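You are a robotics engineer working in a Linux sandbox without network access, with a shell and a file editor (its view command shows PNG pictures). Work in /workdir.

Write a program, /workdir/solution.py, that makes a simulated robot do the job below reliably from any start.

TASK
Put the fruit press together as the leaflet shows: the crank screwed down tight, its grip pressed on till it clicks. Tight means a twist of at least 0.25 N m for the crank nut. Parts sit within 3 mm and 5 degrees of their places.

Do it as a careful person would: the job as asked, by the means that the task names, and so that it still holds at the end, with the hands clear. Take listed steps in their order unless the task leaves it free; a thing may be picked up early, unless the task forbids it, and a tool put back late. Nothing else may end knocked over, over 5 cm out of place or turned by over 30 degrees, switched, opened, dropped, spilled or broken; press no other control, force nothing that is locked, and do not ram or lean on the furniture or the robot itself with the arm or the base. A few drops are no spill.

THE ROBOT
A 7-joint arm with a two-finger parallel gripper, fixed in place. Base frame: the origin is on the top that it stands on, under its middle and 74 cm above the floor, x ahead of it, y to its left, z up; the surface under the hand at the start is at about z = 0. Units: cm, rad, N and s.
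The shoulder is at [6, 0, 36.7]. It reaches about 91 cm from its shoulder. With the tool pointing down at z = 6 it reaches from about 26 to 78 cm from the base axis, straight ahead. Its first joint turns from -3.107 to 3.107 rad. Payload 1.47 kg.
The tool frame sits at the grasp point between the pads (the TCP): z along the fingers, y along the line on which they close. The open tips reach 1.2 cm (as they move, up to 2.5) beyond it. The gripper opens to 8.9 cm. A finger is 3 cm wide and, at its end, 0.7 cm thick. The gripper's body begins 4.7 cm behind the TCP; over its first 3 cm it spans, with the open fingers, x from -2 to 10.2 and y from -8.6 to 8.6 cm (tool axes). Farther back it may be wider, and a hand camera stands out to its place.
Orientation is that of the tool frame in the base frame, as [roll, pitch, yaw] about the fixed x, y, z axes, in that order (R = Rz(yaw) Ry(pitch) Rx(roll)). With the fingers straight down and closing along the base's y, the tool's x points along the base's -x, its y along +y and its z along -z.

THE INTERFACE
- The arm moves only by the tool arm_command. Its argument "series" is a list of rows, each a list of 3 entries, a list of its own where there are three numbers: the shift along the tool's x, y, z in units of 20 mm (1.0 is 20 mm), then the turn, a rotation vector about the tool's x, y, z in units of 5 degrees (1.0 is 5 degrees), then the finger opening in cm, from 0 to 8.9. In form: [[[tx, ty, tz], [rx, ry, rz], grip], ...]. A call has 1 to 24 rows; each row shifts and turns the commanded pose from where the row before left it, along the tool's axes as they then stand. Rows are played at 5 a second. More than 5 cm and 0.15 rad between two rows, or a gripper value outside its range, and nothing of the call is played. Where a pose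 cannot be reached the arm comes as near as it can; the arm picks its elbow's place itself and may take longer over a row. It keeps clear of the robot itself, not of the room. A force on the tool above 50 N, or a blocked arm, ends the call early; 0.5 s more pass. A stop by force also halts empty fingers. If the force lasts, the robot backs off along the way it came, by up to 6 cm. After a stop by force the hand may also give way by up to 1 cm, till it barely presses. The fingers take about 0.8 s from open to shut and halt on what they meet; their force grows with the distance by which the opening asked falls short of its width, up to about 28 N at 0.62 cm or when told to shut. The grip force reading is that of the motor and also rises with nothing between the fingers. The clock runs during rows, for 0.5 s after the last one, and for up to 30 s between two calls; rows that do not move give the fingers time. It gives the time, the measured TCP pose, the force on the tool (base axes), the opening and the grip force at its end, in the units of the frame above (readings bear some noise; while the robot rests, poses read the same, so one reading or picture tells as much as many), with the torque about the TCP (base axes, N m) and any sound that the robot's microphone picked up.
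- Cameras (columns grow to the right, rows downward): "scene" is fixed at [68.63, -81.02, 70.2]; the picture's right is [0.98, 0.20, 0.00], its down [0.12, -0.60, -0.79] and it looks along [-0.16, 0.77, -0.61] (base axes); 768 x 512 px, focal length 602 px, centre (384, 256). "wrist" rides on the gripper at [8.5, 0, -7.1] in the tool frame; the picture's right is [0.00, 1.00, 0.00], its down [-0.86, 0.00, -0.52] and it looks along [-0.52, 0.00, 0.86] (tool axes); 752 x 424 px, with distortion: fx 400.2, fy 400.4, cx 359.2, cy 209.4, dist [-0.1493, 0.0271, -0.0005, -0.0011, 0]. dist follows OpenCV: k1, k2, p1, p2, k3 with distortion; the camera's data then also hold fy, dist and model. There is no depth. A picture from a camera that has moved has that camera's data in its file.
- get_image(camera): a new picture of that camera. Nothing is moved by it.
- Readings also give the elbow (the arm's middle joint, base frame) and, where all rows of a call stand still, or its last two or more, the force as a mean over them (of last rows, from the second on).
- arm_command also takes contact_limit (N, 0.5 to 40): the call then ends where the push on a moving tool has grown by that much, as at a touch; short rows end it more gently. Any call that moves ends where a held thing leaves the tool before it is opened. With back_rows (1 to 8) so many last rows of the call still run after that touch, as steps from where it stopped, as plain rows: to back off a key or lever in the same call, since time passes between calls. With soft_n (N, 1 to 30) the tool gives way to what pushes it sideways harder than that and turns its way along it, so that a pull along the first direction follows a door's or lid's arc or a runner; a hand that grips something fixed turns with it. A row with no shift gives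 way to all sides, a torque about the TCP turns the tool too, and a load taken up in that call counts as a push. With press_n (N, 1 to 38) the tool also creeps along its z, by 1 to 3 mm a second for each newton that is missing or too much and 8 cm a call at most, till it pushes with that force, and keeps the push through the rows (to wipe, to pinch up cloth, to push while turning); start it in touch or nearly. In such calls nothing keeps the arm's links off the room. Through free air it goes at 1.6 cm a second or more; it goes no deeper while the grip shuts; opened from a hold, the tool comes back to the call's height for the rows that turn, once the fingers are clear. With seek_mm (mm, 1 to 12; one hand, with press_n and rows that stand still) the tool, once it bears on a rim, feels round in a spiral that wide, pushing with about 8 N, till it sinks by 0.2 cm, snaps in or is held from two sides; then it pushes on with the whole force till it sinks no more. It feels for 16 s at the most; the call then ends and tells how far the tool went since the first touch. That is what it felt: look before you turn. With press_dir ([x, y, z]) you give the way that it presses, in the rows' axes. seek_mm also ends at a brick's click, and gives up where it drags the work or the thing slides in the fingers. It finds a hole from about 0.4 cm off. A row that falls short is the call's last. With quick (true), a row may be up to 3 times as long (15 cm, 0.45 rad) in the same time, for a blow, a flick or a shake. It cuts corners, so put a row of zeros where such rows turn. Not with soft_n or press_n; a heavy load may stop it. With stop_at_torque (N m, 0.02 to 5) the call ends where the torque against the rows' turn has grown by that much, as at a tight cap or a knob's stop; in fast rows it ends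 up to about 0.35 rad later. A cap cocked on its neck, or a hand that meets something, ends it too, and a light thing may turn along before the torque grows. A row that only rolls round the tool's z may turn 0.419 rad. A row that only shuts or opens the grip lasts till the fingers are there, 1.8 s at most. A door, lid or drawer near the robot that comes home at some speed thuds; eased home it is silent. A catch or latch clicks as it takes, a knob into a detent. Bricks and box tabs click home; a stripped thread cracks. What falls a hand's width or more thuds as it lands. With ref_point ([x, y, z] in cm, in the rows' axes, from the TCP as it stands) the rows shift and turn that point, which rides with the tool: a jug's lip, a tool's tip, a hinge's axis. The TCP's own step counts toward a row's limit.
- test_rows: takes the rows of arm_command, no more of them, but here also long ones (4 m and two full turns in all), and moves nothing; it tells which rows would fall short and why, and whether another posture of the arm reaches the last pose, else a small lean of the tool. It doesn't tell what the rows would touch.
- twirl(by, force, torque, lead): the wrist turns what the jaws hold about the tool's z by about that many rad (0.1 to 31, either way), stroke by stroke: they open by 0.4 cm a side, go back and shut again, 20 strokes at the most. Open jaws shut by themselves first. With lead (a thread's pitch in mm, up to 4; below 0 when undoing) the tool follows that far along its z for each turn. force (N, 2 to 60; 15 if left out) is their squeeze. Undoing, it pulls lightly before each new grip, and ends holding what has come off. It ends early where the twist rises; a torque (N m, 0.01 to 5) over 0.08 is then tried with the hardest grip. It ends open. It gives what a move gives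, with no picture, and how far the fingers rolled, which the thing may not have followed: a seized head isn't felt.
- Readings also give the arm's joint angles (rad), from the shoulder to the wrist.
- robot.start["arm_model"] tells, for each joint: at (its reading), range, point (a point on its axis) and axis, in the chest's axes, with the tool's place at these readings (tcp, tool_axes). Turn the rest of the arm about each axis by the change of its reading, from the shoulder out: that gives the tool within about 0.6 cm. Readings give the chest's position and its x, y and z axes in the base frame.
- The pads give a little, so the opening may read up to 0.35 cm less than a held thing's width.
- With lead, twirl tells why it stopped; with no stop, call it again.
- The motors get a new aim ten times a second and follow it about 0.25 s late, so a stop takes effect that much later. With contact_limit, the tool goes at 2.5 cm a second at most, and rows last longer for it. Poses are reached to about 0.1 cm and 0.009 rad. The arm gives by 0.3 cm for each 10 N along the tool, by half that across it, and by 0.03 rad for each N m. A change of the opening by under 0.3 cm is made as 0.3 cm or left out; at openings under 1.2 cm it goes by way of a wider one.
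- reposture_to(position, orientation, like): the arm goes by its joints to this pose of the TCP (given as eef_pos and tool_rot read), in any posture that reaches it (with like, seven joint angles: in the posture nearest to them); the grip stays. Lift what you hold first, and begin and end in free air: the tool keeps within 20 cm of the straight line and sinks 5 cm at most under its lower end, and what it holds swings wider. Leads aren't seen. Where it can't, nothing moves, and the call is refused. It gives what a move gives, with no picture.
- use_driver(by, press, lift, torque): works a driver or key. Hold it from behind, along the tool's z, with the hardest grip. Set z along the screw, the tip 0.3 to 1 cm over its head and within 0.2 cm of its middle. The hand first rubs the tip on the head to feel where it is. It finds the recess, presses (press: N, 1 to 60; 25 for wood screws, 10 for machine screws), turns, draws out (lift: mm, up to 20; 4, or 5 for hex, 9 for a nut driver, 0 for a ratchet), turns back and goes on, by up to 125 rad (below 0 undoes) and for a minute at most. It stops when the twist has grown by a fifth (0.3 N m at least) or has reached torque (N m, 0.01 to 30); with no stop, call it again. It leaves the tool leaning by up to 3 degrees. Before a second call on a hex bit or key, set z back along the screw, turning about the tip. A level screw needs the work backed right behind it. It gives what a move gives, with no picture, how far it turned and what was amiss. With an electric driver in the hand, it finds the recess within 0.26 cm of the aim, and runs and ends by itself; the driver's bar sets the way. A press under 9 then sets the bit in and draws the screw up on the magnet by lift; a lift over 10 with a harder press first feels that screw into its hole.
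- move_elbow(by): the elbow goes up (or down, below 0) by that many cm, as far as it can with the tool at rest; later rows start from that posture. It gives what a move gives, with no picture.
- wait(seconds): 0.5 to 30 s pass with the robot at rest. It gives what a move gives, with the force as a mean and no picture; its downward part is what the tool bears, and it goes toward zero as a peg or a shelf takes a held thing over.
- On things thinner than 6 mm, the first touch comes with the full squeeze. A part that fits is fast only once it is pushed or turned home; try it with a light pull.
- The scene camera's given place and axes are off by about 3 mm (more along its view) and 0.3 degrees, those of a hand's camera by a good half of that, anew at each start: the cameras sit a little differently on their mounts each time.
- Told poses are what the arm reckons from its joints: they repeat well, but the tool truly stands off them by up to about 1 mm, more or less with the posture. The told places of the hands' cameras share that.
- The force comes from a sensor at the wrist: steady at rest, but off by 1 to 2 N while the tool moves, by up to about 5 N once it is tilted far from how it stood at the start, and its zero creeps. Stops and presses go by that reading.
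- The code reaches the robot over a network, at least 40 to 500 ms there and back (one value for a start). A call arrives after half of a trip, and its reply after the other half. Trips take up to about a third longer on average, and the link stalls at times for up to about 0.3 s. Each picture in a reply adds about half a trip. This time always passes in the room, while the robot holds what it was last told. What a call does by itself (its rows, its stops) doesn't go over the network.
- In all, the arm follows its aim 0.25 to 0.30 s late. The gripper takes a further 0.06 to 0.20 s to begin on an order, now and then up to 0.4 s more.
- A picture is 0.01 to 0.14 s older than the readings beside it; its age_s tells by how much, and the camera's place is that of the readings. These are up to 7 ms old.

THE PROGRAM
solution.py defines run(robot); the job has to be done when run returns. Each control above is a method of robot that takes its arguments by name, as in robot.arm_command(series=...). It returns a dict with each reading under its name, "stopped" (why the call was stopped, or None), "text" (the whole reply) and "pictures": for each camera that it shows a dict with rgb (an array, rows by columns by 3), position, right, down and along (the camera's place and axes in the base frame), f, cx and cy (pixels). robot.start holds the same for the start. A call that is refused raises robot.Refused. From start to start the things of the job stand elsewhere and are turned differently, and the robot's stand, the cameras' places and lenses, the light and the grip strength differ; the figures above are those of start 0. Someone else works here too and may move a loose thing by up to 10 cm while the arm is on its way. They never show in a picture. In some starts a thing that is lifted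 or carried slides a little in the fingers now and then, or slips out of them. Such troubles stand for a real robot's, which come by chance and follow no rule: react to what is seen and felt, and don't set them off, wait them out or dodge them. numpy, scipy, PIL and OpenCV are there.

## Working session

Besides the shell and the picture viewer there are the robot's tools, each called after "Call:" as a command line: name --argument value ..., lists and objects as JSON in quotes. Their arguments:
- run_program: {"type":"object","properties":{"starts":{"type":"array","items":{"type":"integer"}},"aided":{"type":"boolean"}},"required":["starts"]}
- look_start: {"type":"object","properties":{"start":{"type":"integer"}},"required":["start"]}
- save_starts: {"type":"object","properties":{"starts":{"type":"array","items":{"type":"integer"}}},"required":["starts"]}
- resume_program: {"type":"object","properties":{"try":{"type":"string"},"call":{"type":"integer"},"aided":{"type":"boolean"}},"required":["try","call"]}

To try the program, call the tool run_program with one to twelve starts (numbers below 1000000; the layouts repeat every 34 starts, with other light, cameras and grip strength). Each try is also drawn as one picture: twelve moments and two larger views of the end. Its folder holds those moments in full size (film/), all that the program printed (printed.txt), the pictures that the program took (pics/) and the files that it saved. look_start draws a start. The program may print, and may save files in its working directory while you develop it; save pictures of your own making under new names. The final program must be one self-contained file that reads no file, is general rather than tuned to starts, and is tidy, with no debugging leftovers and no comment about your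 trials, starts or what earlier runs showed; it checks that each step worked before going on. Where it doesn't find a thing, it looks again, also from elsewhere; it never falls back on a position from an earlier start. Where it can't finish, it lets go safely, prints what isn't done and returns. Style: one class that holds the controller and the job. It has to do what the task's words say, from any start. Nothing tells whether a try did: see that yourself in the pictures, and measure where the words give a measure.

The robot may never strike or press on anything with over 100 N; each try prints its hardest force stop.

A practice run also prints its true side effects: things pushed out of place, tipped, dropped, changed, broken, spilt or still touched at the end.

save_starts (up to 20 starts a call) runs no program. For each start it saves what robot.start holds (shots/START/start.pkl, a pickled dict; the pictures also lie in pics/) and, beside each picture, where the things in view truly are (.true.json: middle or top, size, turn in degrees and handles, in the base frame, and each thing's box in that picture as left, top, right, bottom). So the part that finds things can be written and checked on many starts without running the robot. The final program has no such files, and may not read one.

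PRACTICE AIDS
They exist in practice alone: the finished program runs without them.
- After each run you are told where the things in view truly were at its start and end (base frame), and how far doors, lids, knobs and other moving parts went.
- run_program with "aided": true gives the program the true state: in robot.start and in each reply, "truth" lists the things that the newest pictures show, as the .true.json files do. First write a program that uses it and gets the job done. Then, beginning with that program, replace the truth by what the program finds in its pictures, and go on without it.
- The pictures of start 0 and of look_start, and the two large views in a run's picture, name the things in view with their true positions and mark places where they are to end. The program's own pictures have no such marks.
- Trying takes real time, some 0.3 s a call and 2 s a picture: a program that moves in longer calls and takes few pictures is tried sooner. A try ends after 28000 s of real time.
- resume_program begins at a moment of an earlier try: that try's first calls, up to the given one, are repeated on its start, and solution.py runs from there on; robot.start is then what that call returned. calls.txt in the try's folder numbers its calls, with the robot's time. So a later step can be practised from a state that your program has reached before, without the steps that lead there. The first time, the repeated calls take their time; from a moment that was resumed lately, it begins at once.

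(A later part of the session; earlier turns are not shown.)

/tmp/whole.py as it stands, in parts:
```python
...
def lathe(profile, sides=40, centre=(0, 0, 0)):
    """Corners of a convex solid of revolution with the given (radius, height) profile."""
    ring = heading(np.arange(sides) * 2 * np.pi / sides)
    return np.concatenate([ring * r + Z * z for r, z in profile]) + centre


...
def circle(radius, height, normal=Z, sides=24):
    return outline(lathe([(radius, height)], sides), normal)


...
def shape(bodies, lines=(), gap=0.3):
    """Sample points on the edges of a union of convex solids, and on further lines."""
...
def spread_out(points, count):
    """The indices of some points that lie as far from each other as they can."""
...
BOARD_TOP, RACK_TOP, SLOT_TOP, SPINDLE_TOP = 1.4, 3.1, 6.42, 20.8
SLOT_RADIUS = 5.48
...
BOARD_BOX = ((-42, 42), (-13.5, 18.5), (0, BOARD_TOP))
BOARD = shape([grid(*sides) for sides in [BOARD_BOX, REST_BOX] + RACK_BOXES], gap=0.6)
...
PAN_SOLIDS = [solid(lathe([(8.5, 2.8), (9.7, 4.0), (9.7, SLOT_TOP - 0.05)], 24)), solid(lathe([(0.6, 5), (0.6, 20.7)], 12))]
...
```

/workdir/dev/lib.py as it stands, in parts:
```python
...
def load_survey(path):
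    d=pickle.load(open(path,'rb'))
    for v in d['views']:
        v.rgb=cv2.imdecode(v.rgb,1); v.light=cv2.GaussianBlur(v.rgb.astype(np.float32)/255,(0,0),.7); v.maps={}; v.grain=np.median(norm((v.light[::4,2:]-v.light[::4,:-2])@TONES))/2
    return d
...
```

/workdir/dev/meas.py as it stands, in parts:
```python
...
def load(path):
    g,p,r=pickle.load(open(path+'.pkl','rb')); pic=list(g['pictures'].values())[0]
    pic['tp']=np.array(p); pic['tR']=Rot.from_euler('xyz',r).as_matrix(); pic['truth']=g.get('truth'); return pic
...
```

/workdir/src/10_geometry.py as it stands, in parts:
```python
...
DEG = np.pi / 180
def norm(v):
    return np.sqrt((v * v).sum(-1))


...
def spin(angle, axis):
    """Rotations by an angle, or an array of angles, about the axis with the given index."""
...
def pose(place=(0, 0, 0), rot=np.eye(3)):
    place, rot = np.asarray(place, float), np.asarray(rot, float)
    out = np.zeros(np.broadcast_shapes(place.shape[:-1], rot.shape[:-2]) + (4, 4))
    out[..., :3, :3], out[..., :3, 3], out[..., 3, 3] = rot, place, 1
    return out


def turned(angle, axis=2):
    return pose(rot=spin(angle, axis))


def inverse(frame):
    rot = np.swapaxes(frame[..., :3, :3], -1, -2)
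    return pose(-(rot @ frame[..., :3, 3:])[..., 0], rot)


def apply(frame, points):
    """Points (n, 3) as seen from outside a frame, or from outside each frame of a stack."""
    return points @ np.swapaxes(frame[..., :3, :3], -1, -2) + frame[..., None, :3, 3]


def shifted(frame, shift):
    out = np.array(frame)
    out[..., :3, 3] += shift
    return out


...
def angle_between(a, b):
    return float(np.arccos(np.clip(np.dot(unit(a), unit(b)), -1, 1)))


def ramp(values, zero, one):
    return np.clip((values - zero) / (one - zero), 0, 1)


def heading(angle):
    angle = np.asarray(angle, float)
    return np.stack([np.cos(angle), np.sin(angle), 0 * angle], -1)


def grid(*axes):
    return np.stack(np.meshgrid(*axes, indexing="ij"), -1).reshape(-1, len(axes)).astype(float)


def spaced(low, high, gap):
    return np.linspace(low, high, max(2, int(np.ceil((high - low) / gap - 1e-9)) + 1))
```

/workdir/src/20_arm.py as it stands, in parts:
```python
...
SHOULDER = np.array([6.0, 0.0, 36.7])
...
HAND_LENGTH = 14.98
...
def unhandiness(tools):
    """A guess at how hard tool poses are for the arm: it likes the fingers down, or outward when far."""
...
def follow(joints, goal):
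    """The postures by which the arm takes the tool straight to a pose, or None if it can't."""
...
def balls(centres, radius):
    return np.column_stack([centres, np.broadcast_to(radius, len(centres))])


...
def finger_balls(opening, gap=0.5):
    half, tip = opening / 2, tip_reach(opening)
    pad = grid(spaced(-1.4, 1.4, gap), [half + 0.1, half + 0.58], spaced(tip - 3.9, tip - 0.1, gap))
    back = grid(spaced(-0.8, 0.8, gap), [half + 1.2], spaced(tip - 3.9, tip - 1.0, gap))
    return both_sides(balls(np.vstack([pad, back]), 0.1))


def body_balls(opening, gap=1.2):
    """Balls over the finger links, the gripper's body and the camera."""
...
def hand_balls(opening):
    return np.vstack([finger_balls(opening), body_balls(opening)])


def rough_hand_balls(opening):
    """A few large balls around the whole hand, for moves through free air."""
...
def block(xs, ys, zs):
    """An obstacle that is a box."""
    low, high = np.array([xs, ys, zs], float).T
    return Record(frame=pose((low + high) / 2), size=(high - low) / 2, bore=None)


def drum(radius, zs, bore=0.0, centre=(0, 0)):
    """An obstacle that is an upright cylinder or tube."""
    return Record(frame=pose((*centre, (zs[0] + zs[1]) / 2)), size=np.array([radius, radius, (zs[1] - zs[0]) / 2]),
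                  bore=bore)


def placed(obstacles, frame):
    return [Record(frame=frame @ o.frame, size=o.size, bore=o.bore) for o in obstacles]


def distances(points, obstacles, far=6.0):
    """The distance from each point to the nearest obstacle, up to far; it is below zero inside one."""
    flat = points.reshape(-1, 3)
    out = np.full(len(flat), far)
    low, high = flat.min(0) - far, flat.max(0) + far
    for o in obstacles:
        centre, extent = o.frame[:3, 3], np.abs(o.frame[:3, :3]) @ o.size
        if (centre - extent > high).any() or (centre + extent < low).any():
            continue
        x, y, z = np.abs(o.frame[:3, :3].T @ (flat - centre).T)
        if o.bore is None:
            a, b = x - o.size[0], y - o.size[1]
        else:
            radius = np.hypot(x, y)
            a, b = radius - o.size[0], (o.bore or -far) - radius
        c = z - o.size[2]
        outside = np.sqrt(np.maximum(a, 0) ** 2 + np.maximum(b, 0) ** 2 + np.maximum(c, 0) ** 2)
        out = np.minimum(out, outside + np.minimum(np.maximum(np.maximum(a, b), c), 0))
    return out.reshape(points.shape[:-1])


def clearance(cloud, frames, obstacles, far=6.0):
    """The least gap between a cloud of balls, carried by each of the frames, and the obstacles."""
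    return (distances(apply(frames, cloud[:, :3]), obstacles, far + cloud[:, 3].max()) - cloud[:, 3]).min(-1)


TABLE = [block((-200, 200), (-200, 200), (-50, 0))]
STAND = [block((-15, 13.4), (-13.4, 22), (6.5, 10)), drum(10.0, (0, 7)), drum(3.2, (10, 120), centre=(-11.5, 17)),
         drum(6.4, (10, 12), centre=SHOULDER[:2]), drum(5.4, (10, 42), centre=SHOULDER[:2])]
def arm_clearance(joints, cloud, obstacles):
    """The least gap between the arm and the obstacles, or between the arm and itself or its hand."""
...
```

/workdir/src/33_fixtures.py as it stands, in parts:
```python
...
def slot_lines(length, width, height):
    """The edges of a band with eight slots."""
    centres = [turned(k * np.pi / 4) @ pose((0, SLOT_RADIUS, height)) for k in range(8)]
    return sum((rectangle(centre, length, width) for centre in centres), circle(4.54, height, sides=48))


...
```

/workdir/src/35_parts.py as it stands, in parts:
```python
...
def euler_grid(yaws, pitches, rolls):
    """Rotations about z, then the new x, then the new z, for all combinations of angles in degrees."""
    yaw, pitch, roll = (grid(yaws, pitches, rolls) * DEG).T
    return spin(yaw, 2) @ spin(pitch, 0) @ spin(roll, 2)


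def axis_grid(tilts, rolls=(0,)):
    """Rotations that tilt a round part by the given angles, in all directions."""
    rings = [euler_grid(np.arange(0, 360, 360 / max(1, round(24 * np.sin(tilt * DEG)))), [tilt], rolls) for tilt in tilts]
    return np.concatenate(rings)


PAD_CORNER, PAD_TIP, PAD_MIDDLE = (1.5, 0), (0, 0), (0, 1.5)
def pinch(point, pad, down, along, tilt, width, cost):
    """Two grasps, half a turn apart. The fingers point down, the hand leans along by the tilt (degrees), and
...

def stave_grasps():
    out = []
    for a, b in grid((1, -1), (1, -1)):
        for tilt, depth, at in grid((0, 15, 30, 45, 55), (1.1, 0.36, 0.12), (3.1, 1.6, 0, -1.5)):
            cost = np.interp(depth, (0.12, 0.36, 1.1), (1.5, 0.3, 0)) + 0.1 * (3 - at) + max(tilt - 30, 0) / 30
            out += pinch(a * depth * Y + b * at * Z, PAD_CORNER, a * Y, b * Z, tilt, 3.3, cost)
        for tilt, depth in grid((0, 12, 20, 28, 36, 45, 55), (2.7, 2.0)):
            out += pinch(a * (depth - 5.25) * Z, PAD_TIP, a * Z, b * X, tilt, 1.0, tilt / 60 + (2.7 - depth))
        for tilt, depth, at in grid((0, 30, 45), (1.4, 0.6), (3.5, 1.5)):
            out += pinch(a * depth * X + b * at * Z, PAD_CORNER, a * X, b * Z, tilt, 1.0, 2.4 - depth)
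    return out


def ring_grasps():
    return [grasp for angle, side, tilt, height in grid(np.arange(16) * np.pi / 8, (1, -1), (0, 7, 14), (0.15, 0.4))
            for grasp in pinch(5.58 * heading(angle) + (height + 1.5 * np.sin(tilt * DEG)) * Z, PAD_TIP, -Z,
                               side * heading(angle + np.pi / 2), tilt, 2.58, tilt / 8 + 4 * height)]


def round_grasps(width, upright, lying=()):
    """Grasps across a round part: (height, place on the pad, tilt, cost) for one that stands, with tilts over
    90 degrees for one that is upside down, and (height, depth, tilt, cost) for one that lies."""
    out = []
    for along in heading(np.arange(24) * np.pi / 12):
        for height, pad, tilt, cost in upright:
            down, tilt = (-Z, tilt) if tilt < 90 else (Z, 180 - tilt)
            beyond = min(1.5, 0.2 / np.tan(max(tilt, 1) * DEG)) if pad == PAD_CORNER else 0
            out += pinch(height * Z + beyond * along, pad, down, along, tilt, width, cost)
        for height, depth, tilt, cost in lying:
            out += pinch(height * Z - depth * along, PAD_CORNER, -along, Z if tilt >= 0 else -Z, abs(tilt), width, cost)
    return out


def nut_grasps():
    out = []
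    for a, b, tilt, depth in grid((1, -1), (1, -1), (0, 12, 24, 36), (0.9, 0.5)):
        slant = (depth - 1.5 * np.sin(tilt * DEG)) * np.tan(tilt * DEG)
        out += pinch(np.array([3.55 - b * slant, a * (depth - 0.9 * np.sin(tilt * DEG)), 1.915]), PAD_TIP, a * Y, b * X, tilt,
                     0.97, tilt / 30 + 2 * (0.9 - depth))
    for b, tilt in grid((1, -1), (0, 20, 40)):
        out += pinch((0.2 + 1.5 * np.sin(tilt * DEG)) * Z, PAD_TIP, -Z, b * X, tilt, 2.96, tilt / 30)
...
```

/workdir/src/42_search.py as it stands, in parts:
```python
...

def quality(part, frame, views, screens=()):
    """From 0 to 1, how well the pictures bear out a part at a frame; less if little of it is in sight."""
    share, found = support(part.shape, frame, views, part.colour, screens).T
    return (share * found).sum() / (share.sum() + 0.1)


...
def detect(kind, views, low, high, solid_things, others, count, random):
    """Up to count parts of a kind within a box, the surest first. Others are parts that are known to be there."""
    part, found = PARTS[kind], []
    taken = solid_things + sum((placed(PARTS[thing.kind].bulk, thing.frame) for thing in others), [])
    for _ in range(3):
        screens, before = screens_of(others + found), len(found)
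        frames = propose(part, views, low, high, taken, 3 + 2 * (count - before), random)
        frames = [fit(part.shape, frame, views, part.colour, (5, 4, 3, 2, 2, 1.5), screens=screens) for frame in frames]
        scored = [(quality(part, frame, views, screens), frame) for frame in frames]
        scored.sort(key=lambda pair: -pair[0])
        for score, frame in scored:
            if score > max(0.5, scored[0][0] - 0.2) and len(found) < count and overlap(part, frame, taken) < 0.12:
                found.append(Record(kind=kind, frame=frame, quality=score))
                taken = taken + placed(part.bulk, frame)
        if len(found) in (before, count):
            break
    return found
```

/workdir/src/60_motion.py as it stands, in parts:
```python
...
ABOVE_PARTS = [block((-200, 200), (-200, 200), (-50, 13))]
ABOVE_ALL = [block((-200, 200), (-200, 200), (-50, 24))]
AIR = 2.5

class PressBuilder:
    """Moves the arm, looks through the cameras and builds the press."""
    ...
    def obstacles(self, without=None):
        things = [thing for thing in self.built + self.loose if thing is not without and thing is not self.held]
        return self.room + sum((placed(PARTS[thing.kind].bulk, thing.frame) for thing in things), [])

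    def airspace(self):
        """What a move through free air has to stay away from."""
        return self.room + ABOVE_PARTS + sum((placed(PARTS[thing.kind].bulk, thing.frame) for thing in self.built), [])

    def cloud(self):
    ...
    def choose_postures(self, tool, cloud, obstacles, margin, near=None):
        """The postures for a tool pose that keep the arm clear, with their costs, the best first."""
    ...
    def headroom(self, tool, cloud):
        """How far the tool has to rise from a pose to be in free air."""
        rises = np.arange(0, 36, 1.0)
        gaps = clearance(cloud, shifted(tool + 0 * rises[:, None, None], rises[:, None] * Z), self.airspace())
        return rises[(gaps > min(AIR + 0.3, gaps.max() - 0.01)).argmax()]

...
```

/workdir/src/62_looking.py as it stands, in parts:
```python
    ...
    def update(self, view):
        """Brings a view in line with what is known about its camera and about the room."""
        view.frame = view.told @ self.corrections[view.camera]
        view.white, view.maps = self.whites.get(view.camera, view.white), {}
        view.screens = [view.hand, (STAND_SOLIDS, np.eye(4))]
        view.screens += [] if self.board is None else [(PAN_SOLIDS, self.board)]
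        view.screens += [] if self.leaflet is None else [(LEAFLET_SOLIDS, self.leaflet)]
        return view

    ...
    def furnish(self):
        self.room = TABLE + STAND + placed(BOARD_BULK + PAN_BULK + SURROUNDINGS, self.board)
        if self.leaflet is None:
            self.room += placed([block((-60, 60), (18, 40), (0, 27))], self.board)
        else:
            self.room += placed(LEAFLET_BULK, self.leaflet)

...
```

View /workdir/start0/pics/000_scene.png

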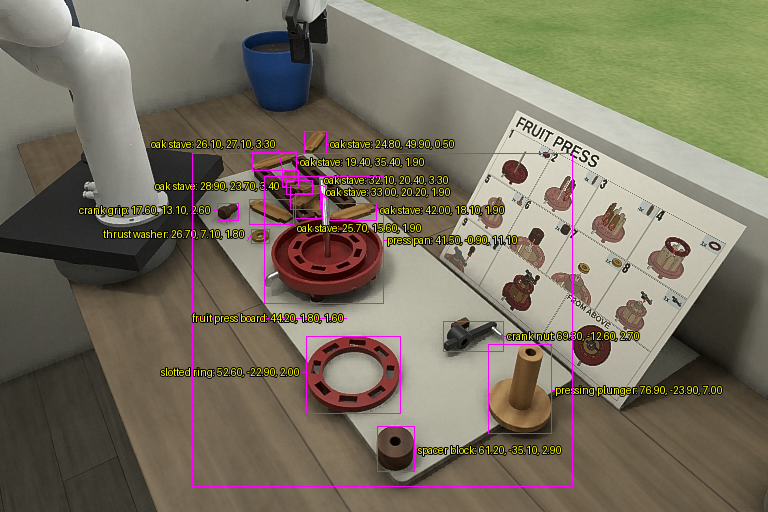

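```bash
cd /workdir && python3 - <<'EOF'
import re
p='src/20_arm.py'; s=open(p).read()
s=s.replace("block((-15, 13.4), (-13.4, 22), (6.5, 10)), drum(10.0, (0, 7))","block((-15, 13.4), (-13.4, 22), (6.8, 10)), drum(12.0, (0, 7))")
open(p,'w').write(s)
p='src/35_parts.py'; s=open(p).read()
a=s.index("def stave_grasps"); 
s=s[:a]+'''def stave_grasps():
    """By the edges from over a face, by the faces from over an end, and by the faces from over an edge."""
    out = []
    for tilt, depth, at in grid((0, 15, 30, 40, 50), (1.1, 0.38, 0.12), (3.1, 1.6, 0, -1.5)):
        cost = np.interp(depth, (0.12, 0.38, 1.1), (1.5, 0.3, 0)) + 0.1 * (3 - at) + max(tilt - 30, 0) / 30
        out += pinch(depth * Y + at * Z, PAD_CORNER, Y, Z, tilt, 3.3, cost)
    for side, tilt, depth in grid((1, -1), (0, 12, 20, 28, 36, 45, 55), (2.7, 2.0)):
        out += pinch((5.25 - depth) * Z, PAD_TIP, -Z, side * X, tilt, 1.0, tilt / 60 + (2.7 - depth))
    for tilt, depth, at in grid((0, 30, 45), (1.4, 0.6), (3.5, 1.5)):
        out += pinch(depth * X + at * Z, PAD_CORNER, X, Z, tilt, 1.0, 2.4 - depth)
    return out


def ring_grasps():
    return [grasp for angle, side, tilt, height in grid((0, np.pi / 8), (1, -1), (0, 7, 14, 21), (0.15, 0.4))
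            for grasp in pinch(5.58 * heading(angle) + height * Z, PAD_CORNER, -Z,
                               side * heading(angle + np.pi / 2), tilt, 2.58, tilt / 8 + 4 * height)]


def round_grasps(width, upright, lying=()):
    """Grasps across a round part: (height, place on the pad, tilt, cost) for one that stands, with tilts over
    90 degrees for one that is upside down, and (height, depth, tilt, cost) for one that lies."""
    out = []
    for height, pad, tilt, cost in upright:
        down, tilt = (-Z, tilt) if tilt < 90 else (Z, 180 - tilt)
        beyond = min(1.5, 0.2 / np.tan(max(tilt, 1) * DEG)) if pad == PAD_CORNER else 0
        out += pinch(height * Z + beyond * X, pad, down, X, tilt, width, cost)
    for height, depth, tilt, cost in lying:
        out += pinch(height * Z - depth * X, PAD_CORNER, -X, Z if tilt >= 0 else -Z, abs(tilt), width, cost)
    return out


def nut_grasps():
    """By the bar from either side, and by the hub from either end."""
    out = []
    for a, b, tilt, depth in grid((1, -1), (1, -1), (0, 12, 24, 36), (0.9, 0.5)):
        slant = (depth - 1.5 * np.sin(tilt * DEG)) * np.tan(tilt * DEG)
        out += pinch(np.array([3.55 - b * slant, a * (depth - 0.9 * np.sin(tilt * DEG)), 1.915]), PAD_TIP, a * Y, b * X, tilt,
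                     0.97, tilt / 30 + 2 * (0.9 - depth))
    for b, tilt in grid((1, -1), (0, 20, 40)):
        out += pinch((0.2 + 1.5 * np.sin(tilt * DEG)) * Z, PAD_TIP, -Z, b * X, tilt, 2.96, tilt / 30)
        out += pinch((2.3 - 1.5 * np.sin(tilt * DEG)) * Z, PAD_TIP, Z, b * X, tilt, 2.96, tilt / 30)
    return out


def around(count):
    return turned(np.arange(count) * 2 * np.pi / count)


def describe(colour, model, bulk, rests, grasps, likenesses, stances, count=1):
    """A kind of part: its shape for pictures, its bulk for clearances, the ways it may lie, its grasps, the turns
    that leave it as it is, and the ways to set it down for a new grasp."""
    low, high = model.points.min(0), model.points.max(0)
    inside = grid(*[spaced(a, b, 0.2) for a, b in zip(low, high)])
    depth = -distances(inside, bulk)
    core = inside[depth > min(0.38, 0.7 * depth.max())]
    core = np.vstack([core[norm(core - core.mean(0)).argmin()], core[spread_out(core, 19)]])
    grasps = [(frame, width, cost) for frame, width, cost in grasps
              if clearance(np.vstack([body_balls(width), finger_balls(width + 0.8)]), frame, bulk) > 0.1]
    frames, widths, costs = map(np.array, zip(*grasps))
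    return Record(colour=colour, shape=model, bulk=bulk, rests=rests, grasps=frames, widths=widths, costs=costs,
                  likenesses=likenesses, stances=stances, count=count, core=core, middle=(low + high) / 2,
                  skin=model.points[spread_out(model.points, 90)], reach=norm(high - low) / 2)


PIN = np.array([5.95, 0, 0])
UPRIGHT = pose()
PARTS = {
    "ring": describe(
        "red", shape([lathe([(6.87, 0), (6.87, 1.2)], 64)], slot_lines(2.56, 1.16, 1.2), 0.37),
        [drum(6.87, (0, 1.2), 4.54)], axis_grid((0, 8, 16, 26), (0, 15, 30)), ring_grasps(), around(8), [UPRIGHT]),
    "plunger": describe(
        "oak", shape([lathe([(4.35, 0), (4.35, 1.2)], 48), lathe([(1.6, 1.1), (1.6, 11.2)])], circle(0.68, 11.2), 0.37),
        [drum(4.35, (0, 1.2)), drum(1.6, (0, 11.2))], axis_grid((0, 10, 20, 60, 75, 90, 105, 180)),
        round_grasps(3.2, [(h, PAD_MIDDLE, t, t / 90 + h - 9.3) for h in (9.3, 10.2) for t in (0, 20, 35, 50, 65)],
                     [(9.3, 1.4, t, 1.5) for t in (20, 45)]), around(24), [UPRIGHT]),
    "spacer": describe(
        "brown", shape([lathe([(2.4, 0), (2.4, 3)])], circle(0.68, 3) + circle(0.68, 0, -Z)),
        [drum(2.4, (0, 3))], axis_grid((0, 15, 30, 90)),
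        round_grasps(4.8, [(h, PAD_CORNER, t, t / 60 + h / 2) for h in (0.4, 1.3) for t in (0, 15, 30, 45, 55)],
                     [(1.5, 1.7, t, 0.5) for t in (25, 45)]), around(24), [UPRIGHT]),
    "nut": describe(
        "iron", shape([lathe([(1.48, 0), (1.48, 2.5)]), grid((-3.4, 7.1), (-0.75, 0.75), (1.43, 2.4)),
                       lathe([(0.38, 2.3), (0.38, 4.45)], 24, PIN)], circle(0.62, 2.5) + circle(0.62, 0, -Z), 0.25),
        [drum(1.5, (0, 2.5)), block((-3.4, 7.1), (-0.75, 0.75), (1.43, 2.4)), drum(0.38, (2.4, 4.45), centre=PIN[:2])],
        np.concatenate([euler_grid(range(0, 360, 10), [90], (-20, -6, 8, 172, 186, 200)),
                        euler_grid(range(0, 360, 10), (0, 45, 135, 180), (0, 180))]),
        nut_grasps(), around(1), [pose(1.48 * Z, spin(side * np.pi / 2, 0) @ spin(-side * 0.1, 2)) for side in (1, -1)]),
    "washer": describe(
        "brass", shape([lathe([(1.7, 0), (1.7, 0.8)])], circle(0.68, 0.8) + circle(0.68, 0, -Z), 0.2),
        [drum(1.7, (0, 0.8), 0.68)], axis_grid((0, 20, 40, 65, 90)),
        round_grasps(3.4, [(h, PAD_CORNER, t, t / 30 + 3 * h) for h in (0.12, 0.3) for t in (0, 10, 20, 32, 45)],
                     [(0.4, 1.2, t, 0.5) for t in (25, 45)]), around(24), [UPRIGHT]),
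    "grip": describe(
        "brown", shape([lathe([(0.89, 0), (0.89, 2.23)]), lathe([(0.89, 2.13), (1.3, 2.7), (1.28, 3.8), (1.05, 4.12), (0.75, 4.2)])],
                       circle(0.4, 0, -Z), 0.2),
        [drum(0.89, (0, 2.7)), drum(1.3, (2.4, 4.2))], axis_grid((0, 55, 81, 105, 180)),
        round_grasps(2.6, [(2.2, PAD_CORNER, t, 0.0) for t in (0, 15)] + [(4.0, PAD_CORNER, t, 0.5) for t in (120, 135, 150)],
                     [(3.25, 1.05, t, 0.3 + abs(t - 50) / 40) for t in (-20, 0, 20, 35, 50, 62)]),
        around(24), [UPRIGHT, pose(0.88 * Z, spin(81.5 * DEG, 0))]),
    "stave": describe(
        "oak", shape([grid((-1.65, 1.65), (-0.5, 0.5), (-3.75, 3.75)),
                      np.vstack([grid((-1.2, 1.2), (-0.5, 0.5), (-4.85, 4.85)), grid((-1, 1), (-0.3, 0.3), (-5.25, 5.25))])]),
        [block((-1.65, 1.65), (-0.5, 0.5), (-3.75, 3.75)), block((-1.2, 1.2), (-0.5, 0.5), (-5.25, 5.25))],
        np.concatenate([euler_grid(range(0, 180, 10), (66, 78, 90, 102, 114), (-25, 0, 25)),
                        euler_grid(range(0, 180, 10), [90], (-55, 55, 90)), euler_grid(range(0, 180, 15), [0], [0]),
                        euler_grid(range(0, 360, 15), (25, 48), [0])]),
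        stave_grasps(), np.array([UPRIGHT] + [turned(np.pi, axis) for axis in range(3)]),
        [pose(5.25 * Z), pose(0.5 * Z, spin(np.pi / 2, 0))], 8),
}

'''
open(p,'w').write(s)

p='src/60_motion.py'; s=open(p).read()
s=s.replace('''        return self.room + ABOVE_PARTS + sum((placed(PARTS[thing.kind].bulk, thing.frame) for thing in self.built), [])
''','''        press = [] if self.board is None else placed([drum(6.0, (0, SPINDLE_TOP))], self.board)
        return self.room + ABOVE_PARTS + press + bulk_of(self.built)
''')
s=s.replace('''        things = [thing for thing in self.built + self.loose if thing is not without and thing is not self.held]
        return self.room + sum((placed(PARTS[thing.kind].bulk, thing.frame) for thing in things), [])
''','''        return self.room + bulk_of(self.built) + swollen(bulk_of(thing for thing in self.loose if thing is not without), 0.12)
''')
open(p,'w').write(s)
p='src/20_arm.py'; s=open(p).read()
s=s.replace('''def distances(points''','''def swollen(obstacles, margin):
    return [Record(frame=o.frame, size=o.size + margin, bore=o.bore and o.bore - margin) for o in obstacles]


def distances(points''')
open(p,'w').write(s)
p='src/42_search.py'; s=open(p).read()
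s=s.replace('''def quality(''','''def bulk_of(things):
    return sum((placed(PARTS[thing.kind].bulk, thing.frame) for thing in things), [])


def quality(''')
s=s.replace("taken = solid_things + sum((placed(PARTS[thing.kind].bulk, thing.frame) for thing in others), [])","taken = solid_things + bulk_of(others)")
open(p,'w').write(s)
p='src/62_looking.py'; s=open(p).read()
s=s.replace("[(PAN_SOLIDS, self.board)]\n","[(PAN_SOLIDS + BOARD.solids[1:], self.board)]\n")
open(p,'w').write(s)
EOF
cat > src/64_planning.py <<'EOF'
    # Planning

    def rate(self, frames, grasps, widths, obstacles):
        """All grasps on a part at all frames: the tool's poses, the openings to come and go with, and the costs,
        which are infinite where the hand has no room."""
        tools = frames[:, None] @ grasps
        costs, openings = unhandiness(tools), np.zeros(tools.shape[:2])
        costs[norm(tools[..., :3, 3] - HAND_LENGTH * tools[..., :3, 2] - SHOULDER) > 78] = np.inf
        for width in np.unique(widths):
            left = np.nonzero((widths == width) & np.isfinite(costs))
            for gap, penalty in ((0, None), (2.2, 0.0), (1.4, 0.3), (0.8, 1.0)):
                if not len(left[0]):
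                    break
                room = np.minimum(clearance(finger_balls(width + gap), tools[left], obstacles, 1.0),
                                  clearance(body_balls(width + gap), tools[left], obstacles, 1.5) - 0.2)
                fits = tuple(index[room > 0.04] for index in left)
                if gap:
                    openings[fits] = width + gap
                    costs[fits] += penalty + 0.5 * ramp(room[room > 0.04], 0.3, 0)
                left = tuple(index[room <= 0.04] for index in left) if gap else fits
        return tools, openings, np.where(openings > 0, costs, np.inf)

    def plan_visit(self, part, frame, tool, opening, obstacles, picking):
        """How to get to a grasp and away again: the empty hand moves along its fingers, the full one straight up
        or down. Gives the posture to begin in and the poses on the way, or None."""
        empty = rough_hand_balls(opening)
        full = np.vstack([empty, balls(apply(inverse(tool) @ frame, part.skin), 0.2)])
        back = tool @ pose(-STAND_OFF * Z)
        over, above = shifted(back, self.headroom(back, empty) * Z), shifted(tool, self.headroom(tool, full) * Z)
        way = np.concatenate([np.linspace(a, b, 6)[1:] for a, b in ((tool, back), (back, over))])
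        if clearance(hand_balls(opening), way, obstacles, 1.0).min() < 0.04:
            return None
        if clearance(body_balls(opening), np.linspace(tool, above, 10), obstacles, 1.0).min() < 0.1:
            return None
        joints, costs = self.choose_postures(tool, empty, obstacles, ARM_MARGIN)
        for _ in range(3):
            if not len(joints):
                break
            legs = [follow(joints[0], above), follow(joints[0], back)]
            legs.append(None if legs[1] is None else follow(legs[1][-1], over))
            if (all(leg is not None for leg in legs)
                    and arm_clearance(np.concatenate(legs), empty, obstacles).min() > ARM_MARGIN
                    and arm_clearance(np.array([legs[0][-1], legs[2][-1]]), full, self.airspace()).min() > 1.0):
                return Record(frame=frame, tool=tool, opening=opening, back=back, cost=costs[0],
                              start=over if picking else above, joints=legs[2 if picking else 0][-1])
            unlike = norm(joints - joints[0]) > 0.7
            joints, costs = joints[unlike], costs[unlike]
        return None

    def best_visit(self, part, frames, rated, obstacles, picking):
        """The cheapest way to use one grasp at any of the frames, or None."""
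        tools, openings, costs = rated
        best = None
        for k in np.argsort(costs)[:12]:
            if not np.isfinite(costs[k]) or (best is not None and costs[k] > best.rating + 0.3):
                break
            visit = self.plan_visit(part, frames[k], tools[k], openings[k], obstacles, picking)
            if visit is not None:
                visit.rating, visit.cost = costs[k], costs[k] + 0.5 * visit.cost
                best = visit if best is None or visit.cost < best.cost else best
        return best

    def plan_transfer(self, thing, goals, usable=None):
        """The cheapest grasp that takes a thing from where it is to one of the goals, or None."""
        part, obstacles = PARTS[thing.kind], self.obstacles(thing)
        frames = thing.frame @ part.likenesses
        index = np.arange(len(part.grasps)) if usable is None else np.flatnonzero(usable)
        picks = self.rate(frames, part.grasps[index], part.widths[index], obstacles)
        some = np.isfinite(picks[2]).any(0)
        index, picks = index[some], [column[:, some] for column in picks]
        puts = self.rate(goals, part.grasps[index], part.widths[index], obstacles)
        ratings, best = part.costs[index] + picks[2].min(0) + puts[2].min(0), None
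        for k in np.argsort(ratings)[:25]:
            if not np.isfinite(ratings[k]) or (best is not None and ratings[k] > best.rating + 0.5):
                break
            pick = self.best_visit(part, frames, [column[:, k] for column in picks], obstacles, True)
            put = pick and self.best_visit(part, goals, [column[:, k] for column in puts], obstacles, False)
            if put and (best is None or part.costs[index[k]] + pick.cost + put.cost < best.cost):
                best = Record(thing=thing, pick=pick, put=put, goals=goals, grasp=index[k], rating=ratings[k],
                              cost=part.costs[index[k]] + pick.cost + put.cost)
        return best

    def free_spots(self, thing, count=3):
        """Level places with room around them, at a handy distance from the arm."""
        spots = grid(np.arange(-54, 54.1, 2), np.arange(-26, 20.1, 2), [0])
        edge = np.maximum(np.abs(spots[:, 0]) - BOARD_BOX[0][1], np.abs(spots[:, 1] - np.mean(BOARD_BOX[1])) - 16)
        spots[:, 2] = np.where(edge < 0, BOARD_TOP, 0)
        spots = apply(self.board, spots)
        size = 1.0 if thing.kind == "stave" else PARTS[thing.kind].reach
        others = [o for o in self.obstacles(thing) if o.frame[2, 3] + (np.abs(o.frame[2, :3]) @ o.size) > BOARD_TOP + 0.3
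                  or o.size.max() < 20]
        room = distances(spots * [1, 1, 0] + 2 * Z, others, 20.0) - size
        costs = (np.abs(norm((spots - SHOULDER)[:, :2]) - 42) / 10) ** 2 + 0.4 * np.maximum(9 - room, 0) + 0.3 * (edge > 0)
        costs[(np.abs(edge) < size + 1.5) | (room < 1.5)] = np.inf
        out = []
        for _ in range(count):
            if np.isfinite(costs.min()):
                out.append(spots[costs.argmin()])
                costs[norm(spots - out[-1]) < 8] = np.inf
        return np.array(out).reshape(-1, 3)

    def resting_frames(self, thing, stance):
        return (pose(self.free_spots(thing))[:, None] @ around(16) @ stance).reshape(-1, 4, 4)

EOF
sed -i 's/^AIR = 2.5$/AIR = 2.5\nARM_MARGIN = 1.0\nSTAND_OFF = 5.0/' src/60_motion.py
cat > dev/t9.py <<'EOF'
from lib import *
def fake(s):
    D=load_survey(f'data/s{s}.pkl'); b=PressBuilder.__new__(PressBuilder)
    b.board,b.leaflet=D['board'],D['leaflet']; b.furnish(); b.loose=pickle.load(open(f'data/found{s}.pkl','rb')); b.built=[]; b.held=None
    b.joints=np.array([0,-.3,0,2,0,1.4,0.]); b.random=np.random.default_rng(0); return b
def desc(p):
    if p is None: return 'NONE'
    tl=lambda v:angle_between(v.tool[:3,2],-Z)/DEG
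    return 'g%d w%.1f c%.1f tilt %.0f/%.0f open %.1f/%.1f'%(p.grasp,PARTS[p.thing.kind].widths[p.grasp],p.cost,tl(p.pick),tl(p.put),p.pick.opening,p.put.opening)
if __name__=='__main__':
  print({k:len(p.grasps) for k,p in PARTS.items()})
  for s in map(int,sys.argv[1:]):
    b=fake(s); B=b.board; print('start',s)
    st=[x for x in b.loose if x.kind=='stave']
    for k in range(-2,6):
        seat=B@turned(k*np.pi/4)@pose((0,SLOT_RADIUS,SLOT_TOP+3.75)); goals=seat@PARTS['stave'].likenesses
        if st:
            x=max(st,key=lambda x:x.frame[2,3]); t=time.time(); d=b.plan_transfer(x,goals); g=b.plan_transfer(x,b.resting_frames(x,PARTS['stave'].stances[0])); 
            st=[y for y in st if y is not x]; b.loose=[y for y in b.loose if y is not x]
            e=g and b.plan_transfer(Record(kind='stave',frame=g.put.frame),goals)
            print(' ',k,'direct',desc(d),'| stage',desc(g),'| then',desc(e),'%.1fs'%(time.time()-t))
        b.built.append(Record(kind='stave',frame=seat))
    for kind,z in (('ring',13.92),('plunger',4.5),('spacer',15.7),('washer',18.7),('nut',20),('grip',22)):
        x=[x for x in b.loose if x.kind==kind][0]; seat=B@pose((5.95*(kind=='grip'),0,z)); t=time.time()
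        goals=seat@(around(24) if kind=='nut' else PARTS[kind].likenesses)
        d=b.plan_transfer(x,goals); o=''
        if d is None:
            for S in PARTS[kind].stances:
                g=b.plan_transfer(x,b.resting_frames(x,S)); o+=' | stage '+desc(g)
        print(' ',kind,'r%.0f'%norm((x.frame[:3,3]-SHOULDER)[:2]),desc(d),o,'%.1fs'%(time.time()-t))
        b.loose=[y for y in b.loose if y is not x]; b.built.append(Record(kind=kind,frame=B@pose((0,0,z))))
EOF
cd dev && time python3 t9.py 0 1 10
```

```text
{'ring': 8, 'plunger': 24, 'spacer': 24, 'nut': 72, 'washer': 24, 'grip': 22, 'stave': 200}
start 0
  -2 direct g105 w3.3 c3.9 tilt 39/40 open 5.5/5.5 | stage g81 w3.3 c3.6 tilt 31/50 open 5.5/5.5 | then g128 w1.0 c1.4 tilt 20/20 open 3.2/3.2 3.8s
  -1 direct g81 w3.3 c3.4 tilt 23/50 open 5.5/5.5 | stage g57 w3.3 c2.5 tilt 13/60 open 5.5/5.5 | then g157 w1.0 c1.4 tilt 20/20 open 3.2/3.2 9.1s
  0 direct g81 w3.3 c3.5 tilt 32/50 open 5.5/5.5 | stage g57 w3.3 c2.8 tilt 22/60 open 5.5/5.5 | then g129 w1.0 c1.4 tilt 20/20 open 3.2/3.2 9.3s
  1 direct g59 w3.3 c3.4 tilt 29/60 open 5.5/5.5 | stage g59 w3.3 c3.1 tilt 29/60 open 5.5/5.5 | then g129 w1.0 c1.5 tilt 20/20 open 3.2/3.2 5.1s
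  2 direct g57 w3.3 c3.5 tilt 30/60 open 5.5/5.5 | stage g57 w3.3 c2.9 tilt 30/60 open 5.5/5.5 | then g128 w1.0 c1.5 tilt 20/20 open 3.2/3.2 3.2s
  3 direct NONE | stage g59 w3.3 c3.3 tilt 30/60 open 5.5/5.5 | then g129 w1.0 c1.4 tilt 20/20 open 3.2/3.2 4.3s
  ring r52 NONE  | stage g5 w2.6 c5.0 tilt 21/21 open 4.8/4.8 3.7s
  plunger r75 g15 w3.2 c2.4 tilt 35/35 open 5.4/5.4  1.8s
  spacer r65 g0 w4.8 c0.9 tilt 1/0 open 7.0/7.0  3.0s
  washer r22 g1 w3.4 c1.1 tilt 2/0 open 5.6/5.6  2.7s
  nut r62 g41 w1.0 c5.2 tilt 3/90 open 2.4/2.4  2.0s
  grip r19 NONE  | stage NONE | stage NONE 0.4s
start 1
  -2 direct g157 w1.0 c1.3 tilt 20/20 open 3.2/3.2 | stage g148 w1.0 c0.3 tilt 0/0 open 3.2/3.2 | then g129 w1.0 c1.3 tilt 20/20 open 3.2/3.2 9.4s
  -1 direct g128 w1.0 c1.5 tilt 20/20 open 3.2/3.2 | stage g121 w1.0 c0.3 tilt 0/0 open 3.2/3.2 | then g129 w1.0 c1.3 tilt 20/20 open 3.2/3.2 9.2s
  0 direct g80 w3.3 c4.0 tilt 40/50 open 5.5/5.5 | stage g56 w3.3 c2.8 tilt 30/60 open 5.5/5.5 | then g157 w1.0 c1.4 tilt 20/20 open 3.2/3.2 11.5s
  1 direct g56 w3.3 c3.2 tilt 22/60 open 5.5/5.5 | stage g56 w3.3 c2.8 tilt 22/60 open 5.5/5.5 | then g156 w1.0 c1.4 tilt 20/20 open 3.2/3.2 8.6s
  2 direct g60 w3.3 c3.8 tilt 30/60 open 5.5/5.5 | stage g60 w3.3 c3.2 tilt 30/60 open 5.5/5.5 | then g128 w1.0 c1.4 tilt 20/20 open 3.2/3.2 6.0s
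  3 direct NONE | stage NONE | then NONE 0.3s
  4 direct g14 w3.3 c4.7 tilt 2/90 open 5.5/5.5 | stage g62 w3.3 c3.9 tilt 30/60 open 5.5/5.5 | then g128 w1.0 c1.4 tilt 20/20 open 3.2/3.2 3.3s
  5 direct g61 w3.3 c3.6 tilt 30/60 open 5.5/5.5 | stage g60 w3.3 c3.3 tilt 30/60 open 5.5/5.5 | then g128 w1.0 c1.5 tilt 20/20 open 3.2/3.2 5.0s
  ring r52 NONE  | stage g7 w2.6 c5.0 tilt 21/21 open 4.8/4.8 3.4s
  plunger r74 g15 w3.2 c2.4 tilt 35/35 open 5.4/5.4  1.6s
  spacer r64 g0 w4.8 c0.8 tilt 0/0 open 7.0/7.0  3.0s
  washer r13 g4 w3.4 c2.3 tilt 16/20 open 5.6/5.6  0.5s
  nut r55 g27 w1.0 c4.4 tilt 8/90 open 3.2/3.2  2.3s
  grip r26 g15 w2.6 c3.8 tilt 11/70 open 4.8/4.8  0.8s
start 10
  -2 direct g129 w1.0 c1.3 tilt 20/20 open 3.2/3.2 | stage g153 w1.0 c0.9 tilt 12/12 open 3.2/3.2 | then g129 w1.0 c1.3 tilt 20/20 open 3.2/3.2 8.0s
  -1 direct g129 w1.0 c1.1 tilt 20/20 open 3.2/3.2 | stage g153 w1.0 c0.7 tilt 12/12 open 3.2/3.2 | then g129 w1.0 c1.2 tilt 20/20 open 3.2/3.2 8.6s
  0 direct NONE | stage NONE | then NONE 0.0s
  1 direct NONE | stage NONE | then NONE 0.1s
  2 direct g109 w3.3 c4.9 tilt 50/40 open 5.5/5.5 | stage g59 w3.3 c3.1 tilt 30/60 open 5.5/5.5 | then g157 w1.0 c1.4 tilt 20/20 open 3.2/3.2 9.0s
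  3 direct g111 w3.3 c4.3 tilt 50/40 open 5.5/5.5 | stage g111 w3.3 c3.8 tilt 50/40 open 5.5/5.5 | then g157 w1.0 c1.2 tilt 20/20 open 3.2/3.2 1.3s
  4 direct NONE | stage NONE | then NONE 0.2s
  5 direct NONE | stage NONE | then NONE 0.0s
  ring r24 NONE  | stage g2 w2.6 c4.9 tilt 21/21 open 4.8/4.8 3.8s
  plunger r36 g14 w3.2 c2.8 tilt 35/35 open 5.4/5.4  2.5s
  spacer r23 g1 w4.8 c0.9 tilt 0/0 open 7.0/7.0  3.2s
  washer r61 g3 w3.4 c1.2 tilt 8/10 open 5.6/5.6  2.2s
  nut r37 g26 w1.0 c4.5 tilt 9/90 open 3.2/3.2  1.8s
  grip r58 g19 w2.6 c2.7 tilt 42/40 open 4.0/4.8  0.5s
real	2m36.553s
user	3m21.975s
sys	0m3.560s
```

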